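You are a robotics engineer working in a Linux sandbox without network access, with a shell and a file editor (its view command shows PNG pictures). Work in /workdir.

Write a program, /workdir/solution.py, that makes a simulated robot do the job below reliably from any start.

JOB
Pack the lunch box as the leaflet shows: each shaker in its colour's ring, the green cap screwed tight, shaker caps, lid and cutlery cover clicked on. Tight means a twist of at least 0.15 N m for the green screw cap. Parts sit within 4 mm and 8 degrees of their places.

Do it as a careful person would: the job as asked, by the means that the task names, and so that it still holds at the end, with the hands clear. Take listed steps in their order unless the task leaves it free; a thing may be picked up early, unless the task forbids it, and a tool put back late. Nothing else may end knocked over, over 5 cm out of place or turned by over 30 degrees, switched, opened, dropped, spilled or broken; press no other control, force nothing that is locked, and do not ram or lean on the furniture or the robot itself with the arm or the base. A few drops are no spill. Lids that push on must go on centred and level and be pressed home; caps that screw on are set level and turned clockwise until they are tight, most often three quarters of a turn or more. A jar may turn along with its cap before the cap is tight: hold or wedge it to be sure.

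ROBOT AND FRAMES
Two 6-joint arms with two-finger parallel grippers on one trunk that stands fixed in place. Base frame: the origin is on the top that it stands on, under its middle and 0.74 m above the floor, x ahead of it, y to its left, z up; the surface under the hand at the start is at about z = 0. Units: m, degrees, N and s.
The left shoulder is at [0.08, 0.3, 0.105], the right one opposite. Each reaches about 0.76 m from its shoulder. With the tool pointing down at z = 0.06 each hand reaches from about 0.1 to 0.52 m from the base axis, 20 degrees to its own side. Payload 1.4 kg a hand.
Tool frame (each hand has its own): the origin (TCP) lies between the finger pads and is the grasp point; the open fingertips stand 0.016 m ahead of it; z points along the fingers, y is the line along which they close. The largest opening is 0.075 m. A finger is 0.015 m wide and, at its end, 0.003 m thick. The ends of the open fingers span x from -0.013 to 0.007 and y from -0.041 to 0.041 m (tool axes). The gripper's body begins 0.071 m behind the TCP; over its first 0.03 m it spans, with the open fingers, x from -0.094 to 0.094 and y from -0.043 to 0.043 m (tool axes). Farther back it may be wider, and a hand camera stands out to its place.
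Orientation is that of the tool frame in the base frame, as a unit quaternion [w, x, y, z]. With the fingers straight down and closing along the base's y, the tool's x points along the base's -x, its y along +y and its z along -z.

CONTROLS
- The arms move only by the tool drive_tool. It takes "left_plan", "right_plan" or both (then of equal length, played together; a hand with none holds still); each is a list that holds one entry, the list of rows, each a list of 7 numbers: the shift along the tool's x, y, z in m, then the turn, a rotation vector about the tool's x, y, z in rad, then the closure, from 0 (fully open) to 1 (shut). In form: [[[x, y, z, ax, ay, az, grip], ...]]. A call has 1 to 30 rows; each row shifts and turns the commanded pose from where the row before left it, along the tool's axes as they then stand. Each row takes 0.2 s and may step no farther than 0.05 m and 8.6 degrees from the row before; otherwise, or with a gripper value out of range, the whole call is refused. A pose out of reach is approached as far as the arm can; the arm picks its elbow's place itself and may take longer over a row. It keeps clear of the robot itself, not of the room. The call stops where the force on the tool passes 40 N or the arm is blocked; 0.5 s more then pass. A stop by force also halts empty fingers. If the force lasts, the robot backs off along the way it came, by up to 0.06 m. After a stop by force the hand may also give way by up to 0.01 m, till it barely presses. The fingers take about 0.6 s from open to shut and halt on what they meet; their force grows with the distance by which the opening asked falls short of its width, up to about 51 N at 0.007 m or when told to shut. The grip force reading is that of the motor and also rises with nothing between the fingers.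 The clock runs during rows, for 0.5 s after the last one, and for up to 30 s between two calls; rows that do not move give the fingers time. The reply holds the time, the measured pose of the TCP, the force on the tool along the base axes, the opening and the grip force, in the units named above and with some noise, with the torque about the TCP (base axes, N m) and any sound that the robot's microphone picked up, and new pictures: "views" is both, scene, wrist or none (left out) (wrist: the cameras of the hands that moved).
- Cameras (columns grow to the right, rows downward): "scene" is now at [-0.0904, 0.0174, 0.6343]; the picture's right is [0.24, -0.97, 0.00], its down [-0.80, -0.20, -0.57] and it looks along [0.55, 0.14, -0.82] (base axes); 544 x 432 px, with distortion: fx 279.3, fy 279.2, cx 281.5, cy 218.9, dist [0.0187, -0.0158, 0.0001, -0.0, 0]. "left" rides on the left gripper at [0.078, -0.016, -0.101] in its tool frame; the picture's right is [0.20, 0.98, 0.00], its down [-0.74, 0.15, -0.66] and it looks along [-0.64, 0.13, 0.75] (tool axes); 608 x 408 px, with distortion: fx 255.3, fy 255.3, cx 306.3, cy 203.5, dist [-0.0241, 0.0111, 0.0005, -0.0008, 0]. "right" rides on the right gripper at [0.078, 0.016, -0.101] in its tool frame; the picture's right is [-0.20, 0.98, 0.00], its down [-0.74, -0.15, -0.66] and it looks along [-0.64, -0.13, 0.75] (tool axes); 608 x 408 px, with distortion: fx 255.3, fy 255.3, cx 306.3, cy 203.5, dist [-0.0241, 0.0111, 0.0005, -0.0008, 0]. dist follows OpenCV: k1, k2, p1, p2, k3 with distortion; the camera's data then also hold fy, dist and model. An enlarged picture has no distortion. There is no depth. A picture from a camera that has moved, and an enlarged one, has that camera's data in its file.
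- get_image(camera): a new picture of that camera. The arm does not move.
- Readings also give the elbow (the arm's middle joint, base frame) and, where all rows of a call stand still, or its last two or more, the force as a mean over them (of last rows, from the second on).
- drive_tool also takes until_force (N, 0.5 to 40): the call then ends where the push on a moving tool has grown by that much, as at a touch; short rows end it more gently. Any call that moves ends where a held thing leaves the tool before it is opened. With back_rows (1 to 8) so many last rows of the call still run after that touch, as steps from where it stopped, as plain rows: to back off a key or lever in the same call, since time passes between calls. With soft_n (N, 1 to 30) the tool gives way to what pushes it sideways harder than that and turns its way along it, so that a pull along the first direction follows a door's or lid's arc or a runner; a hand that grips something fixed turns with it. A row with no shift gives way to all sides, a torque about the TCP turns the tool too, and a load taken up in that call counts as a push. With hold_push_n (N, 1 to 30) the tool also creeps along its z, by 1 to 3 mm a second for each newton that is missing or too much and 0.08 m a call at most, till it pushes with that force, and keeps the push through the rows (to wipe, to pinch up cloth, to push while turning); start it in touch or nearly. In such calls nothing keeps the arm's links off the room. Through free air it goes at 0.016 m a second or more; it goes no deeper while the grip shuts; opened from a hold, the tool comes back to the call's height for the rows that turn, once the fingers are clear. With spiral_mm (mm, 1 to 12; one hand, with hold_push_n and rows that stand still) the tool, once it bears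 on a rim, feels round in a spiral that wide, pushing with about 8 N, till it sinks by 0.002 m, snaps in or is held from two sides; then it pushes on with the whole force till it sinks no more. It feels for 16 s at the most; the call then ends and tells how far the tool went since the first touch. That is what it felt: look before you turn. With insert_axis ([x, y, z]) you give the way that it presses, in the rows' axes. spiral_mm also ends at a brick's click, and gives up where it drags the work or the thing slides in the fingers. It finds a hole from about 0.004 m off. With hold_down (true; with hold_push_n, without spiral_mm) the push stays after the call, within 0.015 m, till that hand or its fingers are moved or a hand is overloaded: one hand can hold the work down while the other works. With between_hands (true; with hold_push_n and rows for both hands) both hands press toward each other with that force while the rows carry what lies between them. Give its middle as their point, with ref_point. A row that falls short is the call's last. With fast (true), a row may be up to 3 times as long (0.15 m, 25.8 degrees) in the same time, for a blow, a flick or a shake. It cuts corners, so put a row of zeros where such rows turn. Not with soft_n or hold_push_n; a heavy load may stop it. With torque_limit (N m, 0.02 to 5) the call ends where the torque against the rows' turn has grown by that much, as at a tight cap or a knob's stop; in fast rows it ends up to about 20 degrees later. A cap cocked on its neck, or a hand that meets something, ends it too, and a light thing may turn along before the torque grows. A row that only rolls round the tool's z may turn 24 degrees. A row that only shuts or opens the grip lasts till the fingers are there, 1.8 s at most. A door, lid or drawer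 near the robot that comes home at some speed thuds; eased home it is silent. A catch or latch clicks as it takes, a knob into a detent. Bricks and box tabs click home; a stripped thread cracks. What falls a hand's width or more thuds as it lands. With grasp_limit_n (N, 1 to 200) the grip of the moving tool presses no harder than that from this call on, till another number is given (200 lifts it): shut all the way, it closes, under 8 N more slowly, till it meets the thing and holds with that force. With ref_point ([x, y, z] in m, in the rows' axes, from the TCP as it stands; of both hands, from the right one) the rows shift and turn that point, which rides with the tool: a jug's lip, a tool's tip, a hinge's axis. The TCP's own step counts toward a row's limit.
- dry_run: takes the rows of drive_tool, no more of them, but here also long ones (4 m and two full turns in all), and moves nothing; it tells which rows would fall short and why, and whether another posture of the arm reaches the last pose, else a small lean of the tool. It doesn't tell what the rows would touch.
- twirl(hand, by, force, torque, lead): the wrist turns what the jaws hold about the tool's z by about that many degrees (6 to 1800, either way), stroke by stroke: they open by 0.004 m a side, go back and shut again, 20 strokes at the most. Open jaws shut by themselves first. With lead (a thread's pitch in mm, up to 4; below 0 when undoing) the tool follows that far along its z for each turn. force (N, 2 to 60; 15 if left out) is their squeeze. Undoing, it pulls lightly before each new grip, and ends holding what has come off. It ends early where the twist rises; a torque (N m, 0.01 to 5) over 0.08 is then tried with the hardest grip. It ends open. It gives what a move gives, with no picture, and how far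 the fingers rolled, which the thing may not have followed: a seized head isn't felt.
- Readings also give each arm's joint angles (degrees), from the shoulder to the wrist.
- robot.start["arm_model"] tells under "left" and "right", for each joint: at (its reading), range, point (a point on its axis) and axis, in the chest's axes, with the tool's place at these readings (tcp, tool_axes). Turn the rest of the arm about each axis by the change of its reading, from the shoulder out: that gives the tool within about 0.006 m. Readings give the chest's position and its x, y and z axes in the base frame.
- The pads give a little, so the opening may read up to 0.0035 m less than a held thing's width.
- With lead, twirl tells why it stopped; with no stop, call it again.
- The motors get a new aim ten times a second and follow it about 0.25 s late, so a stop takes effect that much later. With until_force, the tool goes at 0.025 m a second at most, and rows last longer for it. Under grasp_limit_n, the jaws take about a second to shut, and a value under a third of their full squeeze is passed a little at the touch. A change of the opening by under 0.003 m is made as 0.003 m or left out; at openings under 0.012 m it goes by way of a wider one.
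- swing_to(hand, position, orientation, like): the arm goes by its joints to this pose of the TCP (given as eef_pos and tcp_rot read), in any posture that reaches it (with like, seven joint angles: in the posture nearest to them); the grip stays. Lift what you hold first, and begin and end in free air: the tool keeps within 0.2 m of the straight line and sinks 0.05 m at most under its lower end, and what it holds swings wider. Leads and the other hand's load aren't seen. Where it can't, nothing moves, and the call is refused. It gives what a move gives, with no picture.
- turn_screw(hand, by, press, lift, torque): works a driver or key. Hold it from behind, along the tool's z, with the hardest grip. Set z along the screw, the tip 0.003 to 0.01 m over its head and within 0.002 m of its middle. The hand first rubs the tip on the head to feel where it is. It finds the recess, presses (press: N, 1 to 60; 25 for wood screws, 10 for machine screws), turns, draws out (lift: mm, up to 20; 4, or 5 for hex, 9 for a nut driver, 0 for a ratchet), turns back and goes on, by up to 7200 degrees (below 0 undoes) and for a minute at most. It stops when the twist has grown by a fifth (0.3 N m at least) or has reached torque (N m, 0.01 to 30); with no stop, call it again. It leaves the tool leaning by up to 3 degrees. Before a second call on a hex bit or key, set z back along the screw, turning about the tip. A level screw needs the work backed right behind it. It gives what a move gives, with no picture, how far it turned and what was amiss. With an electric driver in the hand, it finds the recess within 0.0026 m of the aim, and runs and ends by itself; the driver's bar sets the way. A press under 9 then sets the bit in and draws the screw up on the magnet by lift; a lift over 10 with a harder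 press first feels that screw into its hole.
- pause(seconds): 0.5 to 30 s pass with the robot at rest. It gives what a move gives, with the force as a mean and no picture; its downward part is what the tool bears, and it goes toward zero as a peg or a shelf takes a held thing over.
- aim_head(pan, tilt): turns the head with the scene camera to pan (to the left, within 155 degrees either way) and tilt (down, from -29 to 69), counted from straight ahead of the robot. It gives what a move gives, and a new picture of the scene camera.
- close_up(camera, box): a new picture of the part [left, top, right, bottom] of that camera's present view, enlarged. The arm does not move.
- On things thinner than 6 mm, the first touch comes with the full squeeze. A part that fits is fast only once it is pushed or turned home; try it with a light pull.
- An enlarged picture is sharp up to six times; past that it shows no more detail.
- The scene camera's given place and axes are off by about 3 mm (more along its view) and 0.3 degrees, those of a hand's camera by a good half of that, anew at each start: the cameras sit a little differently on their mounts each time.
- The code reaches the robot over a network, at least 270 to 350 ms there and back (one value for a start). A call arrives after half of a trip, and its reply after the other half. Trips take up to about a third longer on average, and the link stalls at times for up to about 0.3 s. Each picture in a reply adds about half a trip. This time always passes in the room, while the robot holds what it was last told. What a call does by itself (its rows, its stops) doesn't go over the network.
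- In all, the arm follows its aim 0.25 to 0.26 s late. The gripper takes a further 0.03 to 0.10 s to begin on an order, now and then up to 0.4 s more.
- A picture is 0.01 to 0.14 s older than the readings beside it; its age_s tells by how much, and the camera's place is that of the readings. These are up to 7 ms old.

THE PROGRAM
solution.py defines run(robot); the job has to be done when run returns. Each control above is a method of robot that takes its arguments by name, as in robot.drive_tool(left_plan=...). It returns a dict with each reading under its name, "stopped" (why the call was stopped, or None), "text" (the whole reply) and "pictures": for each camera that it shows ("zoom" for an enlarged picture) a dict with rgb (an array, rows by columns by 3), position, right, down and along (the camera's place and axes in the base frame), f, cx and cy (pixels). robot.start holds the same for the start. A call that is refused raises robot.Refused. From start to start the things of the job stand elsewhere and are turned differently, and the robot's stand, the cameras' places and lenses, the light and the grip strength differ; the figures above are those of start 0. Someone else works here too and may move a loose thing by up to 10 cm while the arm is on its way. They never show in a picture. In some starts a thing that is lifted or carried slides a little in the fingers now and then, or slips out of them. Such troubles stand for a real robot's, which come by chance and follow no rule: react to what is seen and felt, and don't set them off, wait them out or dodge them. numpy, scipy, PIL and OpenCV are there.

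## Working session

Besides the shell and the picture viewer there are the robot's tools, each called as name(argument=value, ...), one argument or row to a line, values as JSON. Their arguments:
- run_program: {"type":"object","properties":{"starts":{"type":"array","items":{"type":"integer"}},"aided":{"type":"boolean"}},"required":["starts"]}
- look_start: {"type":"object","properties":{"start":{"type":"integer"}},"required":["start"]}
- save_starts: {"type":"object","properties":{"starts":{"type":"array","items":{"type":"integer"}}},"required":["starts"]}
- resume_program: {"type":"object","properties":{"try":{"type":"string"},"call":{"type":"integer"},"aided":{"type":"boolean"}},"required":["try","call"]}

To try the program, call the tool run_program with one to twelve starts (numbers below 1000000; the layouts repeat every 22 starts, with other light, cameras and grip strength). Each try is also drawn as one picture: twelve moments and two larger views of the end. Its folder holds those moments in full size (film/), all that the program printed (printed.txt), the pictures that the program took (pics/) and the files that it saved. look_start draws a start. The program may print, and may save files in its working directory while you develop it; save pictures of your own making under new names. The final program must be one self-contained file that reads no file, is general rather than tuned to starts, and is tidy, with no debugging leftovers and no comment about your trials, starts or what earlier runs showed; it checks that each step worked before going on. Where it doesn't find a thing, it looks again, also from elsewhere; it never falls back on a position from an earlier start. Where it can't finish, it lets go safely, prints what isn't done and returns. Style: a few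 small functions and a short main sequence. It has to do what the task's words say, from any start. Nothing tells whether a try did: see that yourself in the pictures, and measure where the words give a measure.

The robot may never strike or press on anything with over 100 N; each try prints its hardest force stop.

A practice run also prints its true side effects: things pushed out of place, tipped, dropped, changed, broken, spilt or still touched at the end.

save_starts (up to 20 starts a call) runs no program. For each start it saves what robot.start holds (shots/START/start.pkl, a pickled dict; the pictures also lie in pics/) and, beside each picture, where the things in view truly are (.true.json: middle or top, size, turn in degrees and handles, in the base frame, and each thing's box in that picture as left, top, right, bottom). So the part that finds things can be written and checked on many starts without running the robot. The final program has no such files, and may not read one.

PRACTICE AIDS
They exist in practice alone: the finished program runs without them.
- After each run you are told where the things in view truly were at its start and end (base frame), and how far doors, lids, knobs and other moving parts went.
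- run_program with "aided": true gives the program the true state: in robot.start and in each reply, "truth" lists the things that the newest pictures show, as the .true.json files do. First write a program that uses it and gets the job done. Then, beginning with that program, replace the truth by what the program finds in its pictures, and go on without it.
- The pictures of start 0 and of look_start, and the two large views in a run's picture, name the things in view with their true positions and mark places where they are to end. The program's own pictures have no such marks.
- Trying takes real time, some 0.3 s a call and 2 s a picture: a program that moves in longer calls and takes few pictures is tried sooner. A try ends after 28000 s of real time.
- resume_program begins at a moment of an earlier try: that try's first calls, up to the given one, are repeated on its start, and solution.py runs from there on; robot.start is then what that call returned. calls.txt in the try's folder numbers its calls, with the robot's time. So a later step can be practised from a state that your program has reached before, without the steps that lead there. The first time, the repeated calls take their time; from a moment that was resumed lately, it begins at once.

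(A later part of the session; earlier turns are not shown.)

```bash
cd /workdir; cat src/e_kin.py src/g_arm.py src/h_scene.py
```

```text
# ---------------------------------------------------------------- kinematics

SIDE = {'left': 1, 'right': -1}
LOWEST = np.array([-148, -88, 20, -88, 2, -118])
HIGHEST = np.array([173, 118, 175, 88, 178, 118])
DOWN, HEAD = turn(y=180), (-160, 0, 640, 1)
UPPER_ARM, FOREARM, WRIST_DROP, TOOL = 264.0, (245.0, 60.0), 74.0, (44.0, 0.0, 166.3)


def foot(hand):
    """Where an arm's first axis stands, at the height of the shoulder."""
    return np.array([60.0, 300.0 * SIDE[hand], 105.0])


def links(hand, joints):
    """The poses of shoulder, elbow, wrist, hand and tool."""
    side = SIDE[hand]
    shoulder = pose(foot(hand), (0, 0, -side * joints[0])) @ pose((20, 0, 0), (0, joints[1], 0))
    elbow = shoulder @ pose((0, 0, UPPER_ARM), (0, joints[2] - 90, 0))
    wrist = elbow @ pose((FOREARM[0], 0, FOREARM[1]), (0, joints[3] - 90, 0))
    palm = wrist @ pose((0, 0, -WRIST_DROP), (side * (joints[4] - 90), 0, 0)) @ turn(z=side * joints[5]) @ DOWN
    return shoulder, elbow, wrist, palm, palm @ pose(TOOL)


def tool_at(hand, joints):
    return links(hand, joints)[-1]


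def joints_for(hand, tool):
    """The joint angles for a tool pose; beyond the arm's length the elbow comes out below its range."""
    side = SIDE[hand]
    palm = carried(tool, np.negative(TOOL)) - foot(hand)
    yaw = heading(palm)
    axes = turn(z=-yaw) @ tool @ DOWN
    pitch, sway, roll = heading(axes[2::-2, 2]), -np.degrees(np.arcsin(axes[1, 2])), heading(axes[1, 1::-1])
    out = norm(palm[:2]) - 20 + WRIST_DROP * np.sin(np.radians(pitch))
    up = palm[2] + WRIST_DROP * np.cos(np.radians(pitch))
    upper, fore, span = UPPER_ARM, norm(FOREARM), np.hypot(out, up)
    shoulder = np.degrees(np.arctan2(out, up) - np.arccos(np.clip((upper ** 2 + span ** 2 - fore ** 2) / (2 * upper * span), -1, 1)))
    elbow = np.degrees(np.arccos(np.clip((span ** 2 - upper ** 2 - fore ** 2) / (2 * upper * fore), -1, 1))) + heading(FOREARM)
    elbow -= max(span - upper - fore, 0)
    return np.array([-side * yaw, shoulder, elbow, pitch + 180 - shoulder - elbow, 90 + side * sway, side * roll])


def burden(joints):
    """The torque of the arm's own weight at each joint, in N m."""
    upper, fore, pitch = np.radians(np.cumsum(joints[1:4]) - (0, 90, 180))
    wrist = -1.6 * np.sin(pitch)
    elbow = wrist + 4.9 * np.cos(fore) + 1.45 * np.sin(fore)
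    return np.array([0, elbow + 8.1 * np.sin(upper), elbow, wrist, 0.63 * np.cos(np.radians(joints[4])) * np.cos(pitch), 0])


# What the robot's own guard keeps the left arm from: rods, each with its two ends and how much thinner it is than a foot.
RODS = np.array([*(rod for y in (-300, 300) for rod in ((60, y, 0, 60, y, 119, 0), (60, y - 68, 38, 60, y + 68, 38, 14))),
                 (19, 0, 40, -163, 0, 480, 33), (4, 0, 30, 4, 0, 31, 10), (60, -300, 105, 48, -254, 360, 10)])


def crowding(joints, opening):
    """How much room either arm has in a posture, before the guard keeps it from the stand or from the other arm."""
    _, _, wrist, _, tool = links('left', joints)
    balls = [(x, side * y, z) for x, y, z in ((-4, opening / 2, 5), (1, opening / 2 + 18, -60), (-69, 45, -65)) for side in (-1, 1)]
    ways = np.r_[carried(tool, [*balls, (90, -21, -103)]), carried(wrist, [(22, 10, -26)])][:, None] - RODS[:, :3]
    rods = RODS[:, 3:6] - RODS[:, :3]
    ways -= rods * np.clip((ways * rods).sum(2) / (rods * rods).sum(1), 0, 1)[..., None]
    return ((norm(ways, axis=2) + RODS[:, 6]).min(1) - (79, 79, 80, 80, 93, 93, 79, 133)).min()


def finger(side):
    """A finger's cross-sections from tip to root, its inner face at y = 0."""
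    return [block(7 - back, thick, z, z, (7 + back) / 2, side * thick / 2)[::2]
            for z, back, thick in ((16, -5, 2.5), (-16, -37, 7.5), (-54, -75, 24), (-72, -96, 24))]


FINGERS = {side: [Solid('robot', np.vstack(finger(side)[:2])), Solid('robot', np.vstack(finger(side)[1:]))] for side in (-1, 1)}
FINGERTIPS = [Solid('black', [(x, side * (37.7 + y), z) for z, back, thick in ((15.5, -3, 2), (13, -6.6, 3), (-16, -30, 7.5))
                              for x in (6.3, back) for y in (0, thick)]) for side in (-1, 1)]
PAD = np.array([(x, 0, z) for z in np.arange(15.5, -12, -1) for x in np.arange(6, max(z - 19, -13), -1)])
PALM = [Solid('robot', block(106, 92, -95, -70, -43)), Solid('robot', drum(30, -200, -95, -44))]
LIMBS = [[Solid('robot', block(80, 80, -40, 304))], [Solid('robot', block(325, 76, -38, 98, 122))],
         [Solid('robot', block(130, 80, -105, 35, 30))]]
STAND = [*(Solid('robot', points) for y in (-300, 300) for points in (drum(42, 0, 140, 60, y), block(72, 202, 0, 6, 60, y))),
         Solid('robot', drum(55, 0, 20)), Solid('robot', np.r_[drum(28, 0, 1), drum(28, 480, 481, -125)])]


def hand_bodies(tool, opening):
    return [(PALM, tool)] + [(FINGERS[side], tool @ shift(y=side * opening / 2)) for side in (-1, 1)]


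def hand_points(hand, opening):
    """Points all over a hand, and how far to keep things from each."""
    points = []
    for z in (16, 11, 5, -1, -8, -16, -28, -40, -54):
        back, thick = z - 21, np.interp(z, (-54, -16, 16), (24, 7.5, 2.5))
        for x in np.linspace(7, back, 2 + int((7 - back) / (6.5 if z > -20 else 14))):
            points += [(x, side * (opening / 2 + thick), z, max(-z / 12, 0)) for side in (-1, 1)]
    points += [(x, y * max(40, opening / 2 + 20), -72, 12) for x in (-90, -44, 3) for y in (-1, 0, 1)]
    points = np.array([*points, (89, -16 * SIDE[hand], -116, 26), (40, -8 * SIDE[hand], -122, 14), (-44, 0, -130, 38),
                       (-44, 0, -185, 45), (-44, 0, -240, 50)])
    return points[:, :3], points[:, 3]
# ---------------------------------------------------------------- arms

LAG = np.array([0.45, 0.55, 0.7, 0.8, 0.8, 0.68])
STIFFNESS = np.radians([80, 80, 80, 10, 10, 10])
ROW_UNITS = np.repeat([0.001, np.pi / 180], 3)
WIDEST, SINK = 75.0, (0, 0, -10)
# An arm's errors: shift of its foot, offsets of its joints, give of its big and small joints, pose of its tool.
USUAL_ERRORS = np.r_[np.zeros(9), 0.07, 0.5, np.zeros(6)]
ERROR_SPREAD = np.r_[8, 8, 8, 1, 1, 1, 2.5, 2.5, 2.5, 0.04, 0.2, 1.2, 1.2, 1.2, 0.2, 0.2, 0.2]


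class Trouble(Exception):
    """A step did not work."""


def joint_errors(errors, joints):
    return errors[3:9] + np.repeat(errors[9:11], 3) * burden(joints)


def true_tool(hand, errors, joints):
    return pose(errors[:3]) @ tool_at(hand, joints + joint_errors(errors, joints)) @ pose(errors[11:14], errors[14:])


class Arm:
    """One arm. `joints` are as read, `goal` is where they were last sent, and `pose` is where the tool truly is."""

    def __init__(self, robot, hand):
        self.robot, self.hand = robot, hand
        self.errors, self.lag = USUAL_ERRORS.copy(), {way: LAG.copy() for way in (-1, 1)}
        self.aim, self.sent, self.sense, self.sag = None, None, np.zeros(6), np.zeros(6)
        self.closure, self.squeeze, self.push, self.snapped, self.refused = 0.0, 200, 0, False, []
        self.read(robot.start)
        self.goal = self.joints
        self.frame = View(robot.start['pictures'][hand])
        self.mount = self.stated_mount = inv(tool_at(hand, self.joints)) @ self.frame.pose

    def read(self, reply):
        rotation = Rotation.from_quat(np.roll(reply[self.hand + '_tcp_rot'], -1)).as_rotvec(degrees=True)
        self.joints = joints_for(self.hand, pose(1000 * np.array(reply[self.hand + '_eef_pos']), rotation))
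        self.opening, self.torque = 1000 * reply[self.hand + '_opening'], reply[self.hand + '_moment'][2]
        self.clench = reply[self.hand + '_grasp_force']
        self.snapped |= 'snap' in reply.get('text', '')

    @property
    def pose(self):
        return self.tool(self.joints)

    @property
    def gape(self):
        """How wide the fingers are open, or are about to be."""
        return max(self.opening, (1 - self.closure) * WIDEST)

    def tool(self, joints):
        return true_tool(self.hand, self.errors, joints)

    def camera(self, joints, errors):
        return true_tool(self.hand, errors, joints) @ self.mount

    def solve(self, tool):
        """The joint readings at which the tool truly has this pose."""
        joints = joints_for(self.hand, pose(-self.errors[:3]) @ tool @ pose(-self.errors[11:14], -self.errors[14:]))
        return joints - joint_errors(self.errors, joints - self.errors[3:9])

    def bodies(self):
        limbs = links(self.hand, self.joints + joint_errors(self.errors, self.joints))
        return hand_bodies(self.pose, self.opening) + [(solids, pose(self.errors[:3]) @ at) for solids, at in zip(LIMBS, limbs)]

    def regain(self):
        """Makes the commanded pose known again. It drifts with time, and jumps when either arm is stopped."""
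        self.sense, self.sag, self.push = np.zeros(6), np.zeros(6), 0
        for rise in (0, 8, 20):
            aim = np.clip(joints_for(self.hand, shift(z=rise) @ tool_at(self.hand, self.joints)), LOWEST, HIGHEST)
            tool = tool_at(self.hand, aim)
            tool[:3, 3] = tool[:3, 3].round(1)
            orientation = np.roll(Rotation.from_matrix(tool[:3, :3]).as_quat(), 1)
            try:
                self.read(self.robot.swing_to(hand=self.hand, position=list(tool[:3, 3] / 1000), orientation=list(orientation)))
            except self.robot.Refused:
                continue
            self.aim, self.goal, self.sent = aim, aim, tool
            return
        self.aim, self.goal, self.sent = self.joints, self.joints, tool_at(self.hand, self.joints)

    def _rows(self, aim):
        """The fewest rows that take the command to these joint angles. The robot takes rows to four decimals."""
        aim = np.clip(aim, LOWEST - 1.5, HIGHEST + 1.5)
        for count in range(int(abs(aim - self.aim).max() / 12) + 1, 200):
            sent, rows = self.sent, []
            for joints in np.linspace(self.aim, aim, count + 1)[1:]:
                rows.append((twist(inv(sent) @ tool_at(self.hand, joints)) * ROW_UNITS).round(4))
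                sent = sent @ pose(*np.split(rows[-1] / ROW_UNITS, 2))
            if (norm(np.reshape(rows / ROW_UNITS, (-1, 2, 3)), axis=2) < (45, 8.4)).all():
                break
        self.aim, self.sent = aim, sent
        return [[*row, self.closure] for row in rows]

    def command(self, aims):
        """Sends the command through these joint angles, and lets the arm come to rest unless it pushes.

        When a light grip settles, the robot takes that for a loss and stops; then the move is taken up again."""
        rows = [row for aim in [*aims, *[aims[-1]] * (0 if self.push else 2)] for row in self._rows(aim)]
        for first in range(0, len(rows), 30):
            reply = self.robot.drive_tool(**{self.hand + '_plan': [rows[first:first + 30]]}, grasp_limit_n=self.squeeze)
            self.read(reply)
            if 'out of reach' in reply['text']:
                self.refused.append(self.joints)
            if reply['stopped'] or 'out of reach' in reply['text']:
                meant = self.goal, self.sense, self.sag, self.push
                self.regain()
                if self.squeeze < LIGHT and self.clench > 0.7 and 'left the tool' in str(reply['stopped']):
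                    self.goal, self.sense, self.sag, self.push = meant
                    return self.command(aims[norm(np.subtract(aims, self.joints), axis=1).argmin():])
                raise Trouble(f'the {self.hand} arm was stopped: {reply["stopped"] or "out of reach"}')

    def lead(self, joints, force):
        """How far the command has to lead the soft joints for the tool to push straight down."""
        heights = np.array([tool_at(self.hand, joints + step)[2, 3] for step in np.r_[np.zeros((1, 6)), 0.01 * np.eye(6)]])
        return -force * np.degrees(heights[1:] - heights[0]) / 10 / STIFFNESS

    def give(self, joints, force):
        """How far the command lies from the tool during such a push. From about 140 mm on the robot calls it blocked."""
        return norm((tool_at(self.hand, joints + self.lead(joints, force)) - tool_at(self.hand, joints))[:3, 3])

    def follow(self, path):
        """Takes the joints along a path. The command leads each joint by what its friction holds it back."""
        if self.aim is None:
            self.regain()
        aims = []
        for joints in path:
            moved = joints - self.goal
            self.sense, self.goal = np.where(abs(moved) > 0.03, np.sign(moved), self.sense), joints
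            lag = np.where(self.sense > 0, self.lag[1], self.lag[-1]) + (0, 0.055 * abs(burden(joints)[1]), 0, 0, 0, 0)
            aims.append(joints + self.sense * lag + self.sag + (self.push and self.lead(joints, self.push)))
        self.command(aims)

    def land(self, tool, within, path, onward):
        """Brings the tool to a pose, each joint the way that it will go on, and again while it is off. Learns friction."""
        joints, self.sag = self.solve(tool), np.zeros(6)
        sense = np.where(self.solve(shift(*onward) @ tool) - joints < -0.1, -1, 1)
        for _ in range(6):
            self.follow([*path, *(joints - sense * back for back in (1.5, 1.5, 0.9, 0.5, 0.2, 0))])
            slight = np.clip(joints - self.joints, -0.3, 0.3)
            for way, lag in self.lag.items():
                self.lag[way] = np.clip(lag + 0.3 * (sense == way) * way * slight, LAG - 0.35, LAG + 0.35)
            if norm((self.pose - tool)[:3, 3] * (1, 1, 0.3)) < within:
                break
            path, self.sag = (), self.sag + 0.7 * np.clip(joints - self.joints - slight, -1.5, 1.5)

    def line(self, start, end, step):
        """The joint angles along a straight line between two poses of the tool."""
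        way = twist(inv(start) @ end)
        shares = np.linspace(0, 1, int(max(norm(way[:3]), 1.5 * norm(way[3:])) / step) + 2)[1:]
        return [self.solve(start @ pose(share * way[:3], share * way[3:])) for share in shares]

    def slide(self, tool, step=8):
        self.follow(self.line(self.tool(self.goal), tool, step))

    def settle(self, tool):
        """Lowers the tool onto a pose, making up for the height that it is off by."""
        self.slide(shift(z=5) @ tool)
        for most in (7, 2, 2):
            short = min(self.pose[2, 3] - tool[2, 3] - 0.4, most)
            if short > 0.4:
                self.slide(shift(z=-short) @ self.tool(self.goal), 1.5)

    def press(self, force):
        self.push = force
        self.follow([self.goal])

    def relax(self):
        """Takes all load off what the tool touches."""
        self.sense, self.sag, self.push, self.goal = np.zeros(6), np.zeros(6), 0, self.joints
        self.follow([self.goal])

    def grip(self, opening, force=200):
        self.closure, self.squeeze = float(np.clip(1 - opening / WIDEST, 0, 1)), force
        self.command([self.aim])

    def look(self, points=None):
        """A picture from the hand's camera: all of it, or enlarged to show some points."""
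        if points is None:
            view = View(self.robot.get_image(camera=self.hand)['pictures'][self.hand])
        else:
            self.frame.pose = self.camera(self.joints, self.errors)
            view = View(self.robot.close_up(camera=self.hand, box=self.frame.crop(points))['pictures']['zoom'])
        self.joints = view.joints = joints_for(self.hand, view.pose @ inv(self.stated_mount))
        view.opening = self.opening
        return self.place(view)

    def place(self, view):
        """Gives a view of this arm its true pose, and the hand as a screen."""
        view.pose = self.camera(view.joints, self.errors)
        view.screens = hand_bodies(self.tool(view.joints), view.opening)
        return view
# ---------------------------------------------------------------- the scene

class Part:
    """A thing in the room. It rides on its carrier, a part or an arm, if it has one.

    `doubt` is how far off its place may be; one that is `adrift` has been lost and may lie on anything."""

    def __init__(self, name, kind):
        self.name, self.kind, self.carrier, self.offset = name, kind, None, shift(z=kind.foot)
        self.found, self.adrift, self.doubt = False, False, 7.0
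        self.period, self.hold, self.origin, self.lookout, self.failures = kind.period, None, None, None, []

    @property
    def root(self):
        return self.carrier.root if isinstance(self.carrier, Part) else self

    @property
    def known(self):
        return self.root.found

    @property
    def pose(self):
        return self.offset if self.carrier is None else self.carrier.pose @ self.offset

    @property
    def body(self):
        return self.kind.solids, self.pose

    @property
    def hem(self):
        return carried(self.pose, self.kind.hem)

    def put(self, at, carrier=None):
        self.found, self.carrier, self.offset = True, carrier, at if carrier is None else inv(carrier.pose) @ at

    def lose(self, z=None):
        self.put(level(self.pose, z))
        self.found, self.adrift, self.doubt = False, True, 7.0

    def like(self, at):
        """Of the poses that look the same as this one, the one nearest to the part's present heading."""
        off = heading(at[:, 0]) - heading(self.pose[:, 0])
        return at @ turn(z=(wrapped(off, self.period) if self.period else 0) - off)


class Scene:
    """The robot and what it knows of the things round it."""

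    def __init__(self, robot):
        self.robot = robot
        self.arms = [Arm(robot, hand) for hand in SIDE]
        self.parts = {name: Part(name, kind) for name, kind in THINGS.items()}
        self.done, self.borders = set(), None

    def __getitem__(self, name):
        return self.parts[name]

    def bodies(self, *but):
        return [part.body for part in self.parts.values() if part.known and part not in but]

    def loose(self):
        """The things of the job that lie by themselves."""
        return [part for part in self.parts.values() if part.kind.holds and part.carrier is None]

    def stake_out(self):
        """Takes the stretch of table that the things of the job lie on as the one to work in."""
        self.borders = ConvexHull(np.concatenate([part.hem[:, :2] for part in self.loose() if part.known])).equations

    def beyond(self, points):
        return (points[..., :2] @ self.borders[:, :2].T + self.borders[:, 2]).max(-1)


def ground(scene, part, at):
    """The height of what a part would lie on at this place."""
    flat = [other.body for other in scene.parts.values() if other.known and other.kind in (TRAY, DISH, BOX, LID, COVER)]
    return max(100 - cast(flat, np.r_[at[:2, 3], 100], np.array([[0, 0, -1.0]]))[0][0], 0) if part.kind.radius < 55 else at[2, 3]


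def pick_out(scene, part, views, around=(250, 0), radius=1000):
    """Where some pictures show a part lying, apart from look-alikes that are known; None if they don't."""
    colour = part.kind.solids[0].colour
    taken = [other.body for other in scene.parts.values() if other is not part and other.known
             and (other.kind.solids[0].colour == colour or other.kind is LEAFLET)]
    for merit, at in search(views, part.kind, part.pose[2, 3], np.array(around), radius, taken)[:1]:
        if merit > part.kind.merit:
            sight = views[0].eye - at[:3, 3]
            return part.like(shift(*sight * (ground(scene, part, at) - at[2, 3]) / sight[2]) @ at)


def head_view(scene, pan, crops):
    """Enlarged pictures from the head at this pan. `crops` gives their boxes for the whole picture."""
    whole = View(scene.robot.aim_head(pan=pan, tilt=58)['pictures']['scene'])
    views = [View(scene.robot.close_up(camera='scene', box=box)['pictures']['zoom']) for box in crops(whole)]
    for view in views:
        view.screens = [body for arm in scene.arms for body in arm.bodies()]
    return views


def halves(view):
    boxes = (np.tile(view.centre, 2) + view.focal[0] * np.array([-0.35, y - 0.28, 0.35, y + 0.28]) for y in (-0.24, 0.24))
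    return [[int(edge) for edge in box] for box in boxes]


def survey(scene, parts):
    """Looks the table over from the head for these parts."""
    views = [view for pan in (70, 42, 14, -14, -42, -70) for view in head_view(scene, pan, halves)]
    arms, leaflet = views[0].screens, scene['leaflet']
    for part in parts:
        for view in views:
            view.screens = arms + [leaflet.body] * leaflet.known
        if part.name == 'rack':
            for _, at in search(views, RACKED, 0, np.zeros(2), 1200)[:1]:
                part.put(at)
                scene['long divider'].put(at @ shift(0, 22, 6))
                scene['short divider'].put(at @ shift(0, -22, 6))
        elif part.name == 'rest':
            if scene['fork'].known:
                part.put(level(scene['fork'].pose, 0) @ shift(y=26.5))
        else:
            for zone in [(part.pose[:2, 3], 150)] * part.adrift + [()]:
                if not part.known and (at := pick_out(scene, part, views, *zone)) is not None:
                    part.put(at)
```

```bash
cd /workdir; cat src/i_route.py src/j_calibrate.py src/k_plan.py
```

```text
# ---------------------------------------------------------------- ways for the arms

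TUCKED = np.array([-75, -15, 75, 75, 90, 0.0])
PARKED = np.array([-145, 50, 30, 80, 90, 0.0])


def held_by(scene, arm):
    return next((part for part in scene.parts.values() if part.carrier is arm), None)


def other_arm(scene, arm):
    return scene.arms[1 - scene.arms.index(arm)]


def slack(joints):
    """How far joint angles are from the ends of their ranges."""
    return np.minimum(joints - LOWEST, HIGHEST - joints).min(-1)


def leeway(arm, joints, opening):
    """How much room a posture has before the robot's guard, as reckoned and as met with."""
    return min([crowding(joints, opening)] + [2 * abs(joints - refused).max() - 16 for refused in arm.refused])


def ease(arm, tool, opening=WIDEST):
    """How far a pose of the tool is from all limits of the arm, in about degrees."""
    joints = arm.solve(tool)
    spare = slack(joints)
    return spare if spare < 0 else min(spare, leeway(arm, joints, opening) / 2 + 1.5)


def room(scene, tools, points, margins, *but):
    """For each of some poses: how far points that ride with it keep from everything but the parts named."""
    tools = np.array(tools)
    placed = points @ tools[:, :3, :3].transpose(0, 2, 1) + tools[:, None, :3, 3]
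    return clearance(placed, margins, scene.bodies(*but) + [(STAND, np.eye(4))])


def outfit(scene, arm):
    """Points all over a hand and its load, and how far to keep things from each."""
    points, margins = hand_points(arm.hand, arm.gape)
    held = held_by(scene, arm)
    load = carried(held.offset, held.kind.hem) if held else np.zeros((0, 3))
    return np.r_[points, load], np.r_[margins, np.zeros(len(load))]


def pinch(scene, arm, path):
    """By how much the hand and its load lack room along a path of joint angles: in all, and at the worst."""
    postures = np.concatenate([np.linspace(start, end, int(abs(end - start).max() / 3) + 2) for start, end in zip(path, path[1:])])
    tools = np.array([arm.tool(joints) for joints in postures])
    gaps = np.minimum(room(scene, tools, *outfit(scene, arm), held_by(scene, arm)), [leeway(arm, joints, arm.gape) + 15 for joints in postures])
    gone = np.r_[0, norm(np.diff(tools[:, :3, 3], axis=0), axis=1).cumsum()]
    needed = np.minimum(np.minimum(gaps[0] + 0.1 * gone, gaps[-1] + 0.1 * (gone[-1] - gone)), 18) - 2
    lack = np.maximum(needed - gaps, 0)
    return lack @ lack, lack.max()


def posture_for(arm, tool):
    return np.clip(arm.solve(tool), LOWEST + 2, HIGHEST - 2)


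def raised(arm, joints, height, radius):
    """A posture like this one, with the tool at least so high and at most so far out."""
    tool = arm.tool(joints)
    out = tool[:2, 3] - foot(arm.hand)[:2]
    return posture_for(arm, shift(*out * min(radius / norm(out) - 1, 0), max(height - tool[2, 3], 0)) @ tool)


def route(scene, arm, joints):
    """A clear path to a posture, without its end: up, over and down, and bent at random for as long as that helps."""
    ends, tried, chance = (arm.goal, joints), [], np.random.default_rng(0)
    hang, far = outfit(scene, arm)[0][:, 2].max(), apart(*map(arm.tool, ends)) > 100
    for height, radius in product((0, 60, 85, 115, 160, 210)[int(far):], (np.inf, 330)):
        first, last = ([raised(arm, end, height + hang, out) for out in (np.inf, radius)] for end in ends)
        vias = [*first, (first[1] + last[1]) / 2, *last[::-1]]
        tried.append((pinch(scene, arm, [ends[0], *vias, ends[1]]), vias))
        if tried[-1][0][0] == 0:
            return vias
    lack, vias = min(tried, key=lambda item: item[0])
    for which in chance.integers(len(vias), size=300):
        if lack[1] > 2:
            tool = arm.tool(vias[which])
            tool = pose(tool[:3, 3] + chance.normal(0, 18, 3), (0, 0, chance.normal(0, 15))) @ shift(*-tool[:3, 3]) @ tool
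            bent = [*vias[:which], posture_for(arm, tool), *vias[which + 1:]]
            lack, vias = min((lack, vias), (pinch(scene, arm, [ends[0], *bent, ends[1]]), bent), key=lambda item: item[0])
    if lack[1] > 12:
        raise Trouble(f'there is no clear way for the {arm.hand} arm')
    return vias


def stow(scene, arm, posture=TUCKED):
    """Takes an arm out of the way."""
    if abs(arm.goal - posture).max() > 5:
        near, far = (np.r_[max(joints[0], -130), TUCKED[1:]] for joints in (arm.goal, posture))
        arm.follow([*route(scene, arm, near), near, far, posture])
        arm.aim = None


def travel(scene, arm, tool, within=np.inf, onward=SINK):
    """Takes an arm's tool to a pose in free air, from which it is to go on in some direction."""
    stow(scene, other_arm(scene, arm))
    if arm.goal[0] < PARKED[0] + 5:
        stow(scene, arm)
    joints = arm.solve(tool)
    if slack(joints) < -1:
        raise Trouble(f'the {arm.hand} arm cannot reach that far')
    arm.land(tool, within, route(scene, arm, joints) if abs(joints - arm.goal).max() > 3 else (), onward)
# ---------------------------------------------------------------- calibrating the arms

def in_sight(view, part, within=420):
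    """Whether a view shows a part's middle from near by."""
    way = part.pose[:3, 3] + (0, 0, part.kind.height / 2) - view.eye
    hidden = cast(view.screens, view.eye, way[None] / norm(way))[0][0] < norm(way)
    return norm(way) < within and view.inside(view.pixels(view.eye + way), 15) and not hidden


def viewpoints(scene, arm, landmarks, count):
    """Some tool poses, as unlike as can be, that are well clear of everything and have many landmarks in sight."""
    chance = np.random.default_rng(0)
    places = np.array([part.pose[:3, 3] for part in landmarks])
    worth = np.array([3 if part.kind.radius > 60 else 1 for part in landmarks])
    points, margins = hand_points(arm.hand, WIDEST)
    found = []
    for joints in chance.uniform((-80, -10, 25, 35, 65, -100), (110, 70, 135, 85, 115, 100), (3000, 6)):
        tool = arm.tool(joints)
        local = carried(inv(tool @ arm.mount), places)
        seen = (abs(local[:, :2]) < local[:, 2:] * (1.0, 0.65)).all(1) & (norm(local, axis=1) < 380)
        if 95 < tool[2, 3] < 170 and lean(tool @ DOWN) < 40 and scene.beyond(tool[:3, 3]) < 30 and seen.sum() > 1 and crowding(joints, WIDEST) > 25:
            found.append((seen @ worth, joints, tool))
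    gaps = room(scene, [tool for _, _, tool in found], points, margins + 20)
    found = [item for item, gap in zip(found, gaps) if gap > 19]
    chosen = [max(found, key=lambda item: item[0])]
    while len(chosen) < count:
        chosen.append(max(found, key=lambda item: min(item[0], 5) * min(norm((item[1] - other[1]) / (2, 1, 1.5, 1.5, 1, 3)) for other in chosen)))
    return [tool for _, _, tool in sorted(chosen, key=lambda item: item[1][0])]


def marks(view, part, at):
    """The points of a part that its fit pins down in a view, and their pixels: the middle, or the ends of a big one."""
    points = part.kind.solids[0].middle[None]
    if part.kind.radius > 60:
        points = Outline(view, part.kind.solids, at, most=100).points
        points = points[np.unique((points[:, :2] @ [[1, 1, -1, -1], [1, -1, 1, -1]]).argmax(0))] if len(points) else points
    return [(view, part, point, pixel) for point, pixel in zip(points, view.pixels(carried(at, points)))]


def adjust(arm, sightings):
    """Finds the arm's errors and the landmarks' places that best explain the sightings. Gives the typical miss."""
    views, parts = (list(dict.fromkeys(item[k] for item in sightings)) for k in (0, 1))
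    of_view, of_part = ([among.index(item[k]) for item in sightings] for k, among in enumerate((views, parts)))
    points = np.array([part.pose[:3, :3] @ point for _, part, point, _ in sightings])
    places = np.array([part.pose[:3, 3] for part in parts])
    slopes = np.array([(pixel - view.centre) / view.focal for view, _, _, pixel in sightings])
    spread = np.r_[ERROR_SPREAD, np.ravel([(part.doubt, part.doubt, 3 if part.kind.soft else 0.2, 2) for part in parts])]

    @lru_cache
    def cameras(errors):
        return inv([arm.camera(view.joints, np.array(errors)) for view in views])[of_view]

    def misses(scaled):
        errors, moves = np.split(scaled * spread, [len(ERROR_SPREAD)])
        moves = moves.reshape(-1, 4)
        turned = Rotation.from_euler('z', moves[of_part, 3], degrees=True).apply(points)
        placed = np.c_[turned + (places + moves[:, :3])[of_part], np.ones(len(points))]
        local = np.einsum('nij,nj->ni', cameras(tuple(USUAL_ERRORS + errors)), placed)
        return np.r_[(local[:, :2] / local[:, 2:3] - slopes).ravel() / 0.0025, scaled]

    scaled = np.zeros(len(spread))
    for tolerance in (12, 2):
        scaled = least_squares(misses, scaled, loss='cauchy', f_scale=tolerance, max_nfev=15).x
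    errors, moves = np.split(scaled * spread, [len(ERROR_SPREAD)])
    arm.errors = USUAL_ERRORS + errors
    for view in views:
        arm.place(view)
    return {part: shift(*move[:3]) @ part.pose @ turn(z=move[3]) for part, move in zip(parts, moves.reshape(-1, 4))}, np.median(abs(misses(scaled)[:2 * len(points)]))


def find_fingers(arm, views):
    """Finds where the camera sits on the hand, from the open fingertips in its pictures."""
    views = [copy(view) for view in views]
    for view in views:
        view.pose, view.screens = arm.stated_mount, []
    fit = Fit(views, FINGERTIPS, np.eye(4), (2, 2, 2.5, 0, 0, 0), 5, most=300)
    note(arm.hand, 'fingers', round(fit.score, 2), twist(fit.pose)[:3].round(1))
    arm.mount = inv(fit.pose) @ arm.stated_mount


def calibrate(scene, arm):
    """Looks at the things from many sides, and finds the errors of the arm that make all the pictures agree."""
    landmarks = [part for part in scene.parts.values() if part.known and part.kind.holds and 'divider' not in part.name]
    views = []
    for tool in viewpoints(scene, arm, landmarks, 12):
        with suppress(Trouble):
            travel(scene, arm, tool)
            views.append(arm.look())
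    find_fingers(arm, views[::2])
    pairs = [(view, part) for view in map(arm.place, views) for part in landmarks if in_sight(view, part)]
    found = [(view, part, pick_out(scene, part, [view], part.pose[:2, 3], 45)) for view, part in pairs]
    poses, miss = adjust(arm, [mark for view, part, at in found if at is not None for mark in marks(view, part, at)])
    for span in (6, 2.5):
        sightings = []
        for view, part in pairs:
            loose = (span, span, span, 1, 1, 1) if part.kind.radius > 60 else (span, span, 1, 0, 0, 2)
            fit = Fit([view], part.kind.solids, poses.get(part, part.pose), loose, span, scene.bodies(part), most=250)
            if fit.score > 0.55:
                sightings += marks(view, part, fit.pose)
        poses, miss = adjust(arm, sightings)
        note(arm.hand, len(sightings), round(miss, 2), arm.errors.round(2))
    for part, at in poses.items():
        part.put(at)
        part.doubt = 1.5
# ---------------------------------------------------------------- choosing how to hold things

# `grasp` is the tool's pose in the thing's frame. It leans by `tilt` along the jaws and by `sway` across them.
Hold = namedtuple('Hold', 'arm grasp width gape tilt sway')
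STROKE = 30


def holds(scene, part, sways=None):
    """The ways to hold a part, each with its cost. A ball takes any lean, anything else is set askew by a sway."""
    (low, high), ball = part.kind.pads, part.kind is TOMATO
    for tilt, sway in product((0, 12, -12, 24, -24, 35, -35, 45, -45, -55), sways or ((0, 13, -13) if ball else (0,))):
        axes = turn(y=-tilt) @ DOWN
        x, _, z = carried(axes, PAD).T
        pad = pose((0, 0, (low + high) / 2), (sway, 0, 0)) @ shift(-x[z - z.min() < high - low].mean(), 0, (low - high) / 2 - z.min())
        for (angle, along, across, width), arm in product(part.kind.holds, scene.arms):
            cost = (tilt / 15) ** 2 + (sway / (15 if ball else 7)) ** 2 + 5 * part.failures.count((arm.hand, tilt))
            gape = width + 5 + (0 if ball else abs(sway) / 2)
            yield cost, Hold(arm, turn(z=angle) @ shift(along, across) @ pad @ axes, width, gape, tilt, sway)


def headroom(scene, part, at):
    """How far a part has to rise from a pose to be clear over all that is near."""
    near = [other for other in scene.parts.values() if other is not part and other.known and other.kind is not LEAFLET
            and apart(other.pose, at) < other.kind.radius + part.kind.radius + 20]
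    return max([other.pose[2, 3] + other.kind.height + 10 - at[2, 3] for other in near] + [part.kind.height - part.kind.pads[0] + 18, 30])


def way_in(kind):
    """The poses, from its target, that a part goes through. A divider dips its near end in and pushes the box along by
    it, which leaves room for the far end."""
    if not kind.thin:
        return [shift(z=6)]
    half = kind.points[:, 0].max()
    return [shift(-half - out, 0, up) @ turn(y=-np.degrees(dip / half)) @ shift(half)
            for out, up, dip in ((-6, 43.4, 12), (3.5, 29, 12), (8, 28, 1), (3, 6, 0))]


def stance(scene, part, at, hold):
    """Of the tool poses for a hold on a part at a pose, the best: its cost and the pose."""
    rise = headroom(scene, part, at)
    pressed = part.kind in (BLACK_CAP, WHITE_CAP, GREEN_CAP, LID, COVER) and at[2, 3] > 25
    extras = [turn(z=-STROKE), turn(z=STROKE)] if part.kind is GREEN_CAP and pressed else way_in(part.kind)[:2 * part.kind.thin]
    options = []
    for spin in np.arange(0, 360, part.kind.period or 15):
        tool = at @ turn(z=spin) @ hold.grasp
        if ease(hold.arm, tool, hold.gape) > 1:
            tools = [shift(z=up) @ tool for up in (0, 8, 20, rise)] + [at @ turn(z=spin) @ extra @ hold.grasp for extra in extras]
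            spare = min(ease(hold.arm, each, hold.gape) for each in (tool, *tools[3:]))
            if spare > 1:
                joints = hold.arm.solve(tool)
                soft = pressed and np.clip(hold.arm.give(joints, 30) - 100, 0, 50) ** 2 / 60 + (not part.kind.period) * (hold.tilt / 11) ** 2
                options.append((max(2 - spare / 5, 0) ** 2 + (joints[5] / 150) ** 2 + soft, tools))
    if not options:
        return np.inf, None
    costs, tools = (np.array(column) for column in zip(*options))
    gaps = room(scene, np.concatenate(tools), *hand_points(hold.arm.hand, hold.gape), part).reshape(len(tools), -1).min(1)
    costs += np.maximum(8 - gaps, 0) ** 2 / 6 + np.maximum(1.5 - gaps, 0) ** 2 * 5
    return costs.min(), tools[costs.argmin(), 0]


def rated(scene, part, at, options):
    """Pairs of cost and hold, with the cost of a stance at a pose added; the best first."""
    options = [(cost + stance(scene, part, at, hold)[0], hold) for cost, hold in options]
    return sorted((option for option in options if option[0] < 100), key=lambda option: option[0])


def free_spots(scene, part):
    """The poses on the table where a part would lie well clear of all others."""
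    spots = np.array([pose((x, y, 0), (0, 0, angle)) for x in range(100, 520, 20) for y in range(-460, 720, 20)
                      for angle in np.arange(0, part.kind.period or 1, 30)])
    outline = part.kind.hem[:len(part.kind.hem) // 2]
    spots = spots[[scene.beyond(carried(spot, outline)).max() < 20 for spot in spots]]
    points = np.concatenate([outline * (share, share, 0) + (0, 0, 13) for share in (1, 0.65, 0.25)])
    gaps = [room(scene, batch, points, np.full(len(points), 16), part) for batch in np.array_split(spots, len(spots) // 100)]
    return spots[np.concatenate(gaps) > 0]


def stretch(arm, points, least, most):
    """How far some points lie nearer to an arm or farther from it than is handy."""
    distance = norm(points[..., :2] - foot(arm.hand)[:2], axis=-1)
    return np.maximum(least - distance, 0) + np.maximum(distance - most, 0)


def plan(scene, part, target):
    """How to take a part to a target: the hold, and the spot where it first has to be put down for another, if any."""
    takes, gives = (rated(scene, part, at, holds(scene, part)) for at in (level(part.pose), target))
    if not gives:
        raise Trouble(f'no hand can get at the place of the {part.name}')
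    best = [(cost, hold, None) for cost, hold in rated(scene, part, target, takes)[:1]] or [(np.inf, None, None)]
    if not takes and not part.kind.thin and part.kind is not COVER:
        takes = rated(scene, part, level(part.pose), holds(scene, part, (14, -14, 26, -26)))
    if not takes:
        return None, None
    if best[0][0] > takes[0][0] + gives[0][0] + 8 and not part.kind.thin:
        spots = free_spots(scene, part)
        awkward = sum(stretch(each[0][1].arm, spots[:, :3, 3], 250, 370) for each in (takes, gives))
        for spot in spots[np.argsort(awkward + 0.05 * norm(spots[:, :2, 3] - target[:2, 3], axis=1))[:60:4]]:
            first, second = (rated(scene, part, spot, each[:4]) for each in (takes, gives))
            if first and second:
                best.append((first[0][0] + second[0][0] + 8, first[0][1], spot))
    cost, hold, spot = min(best, key=lambda option: option[0])
    note('plan', part.name, round(cost, 1), hold and (hold.arm.hand, hold.tilt + hold.sway / 100), None if spot is None else twist(spot)[[0, 1, 5]].round(), round(takes[0][0], 1), round(gives[0][0], 1))
    if hold is None:
        raise Trouble(f'there is no way to bring the {part.name} to its place')
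    return hold, spot
```

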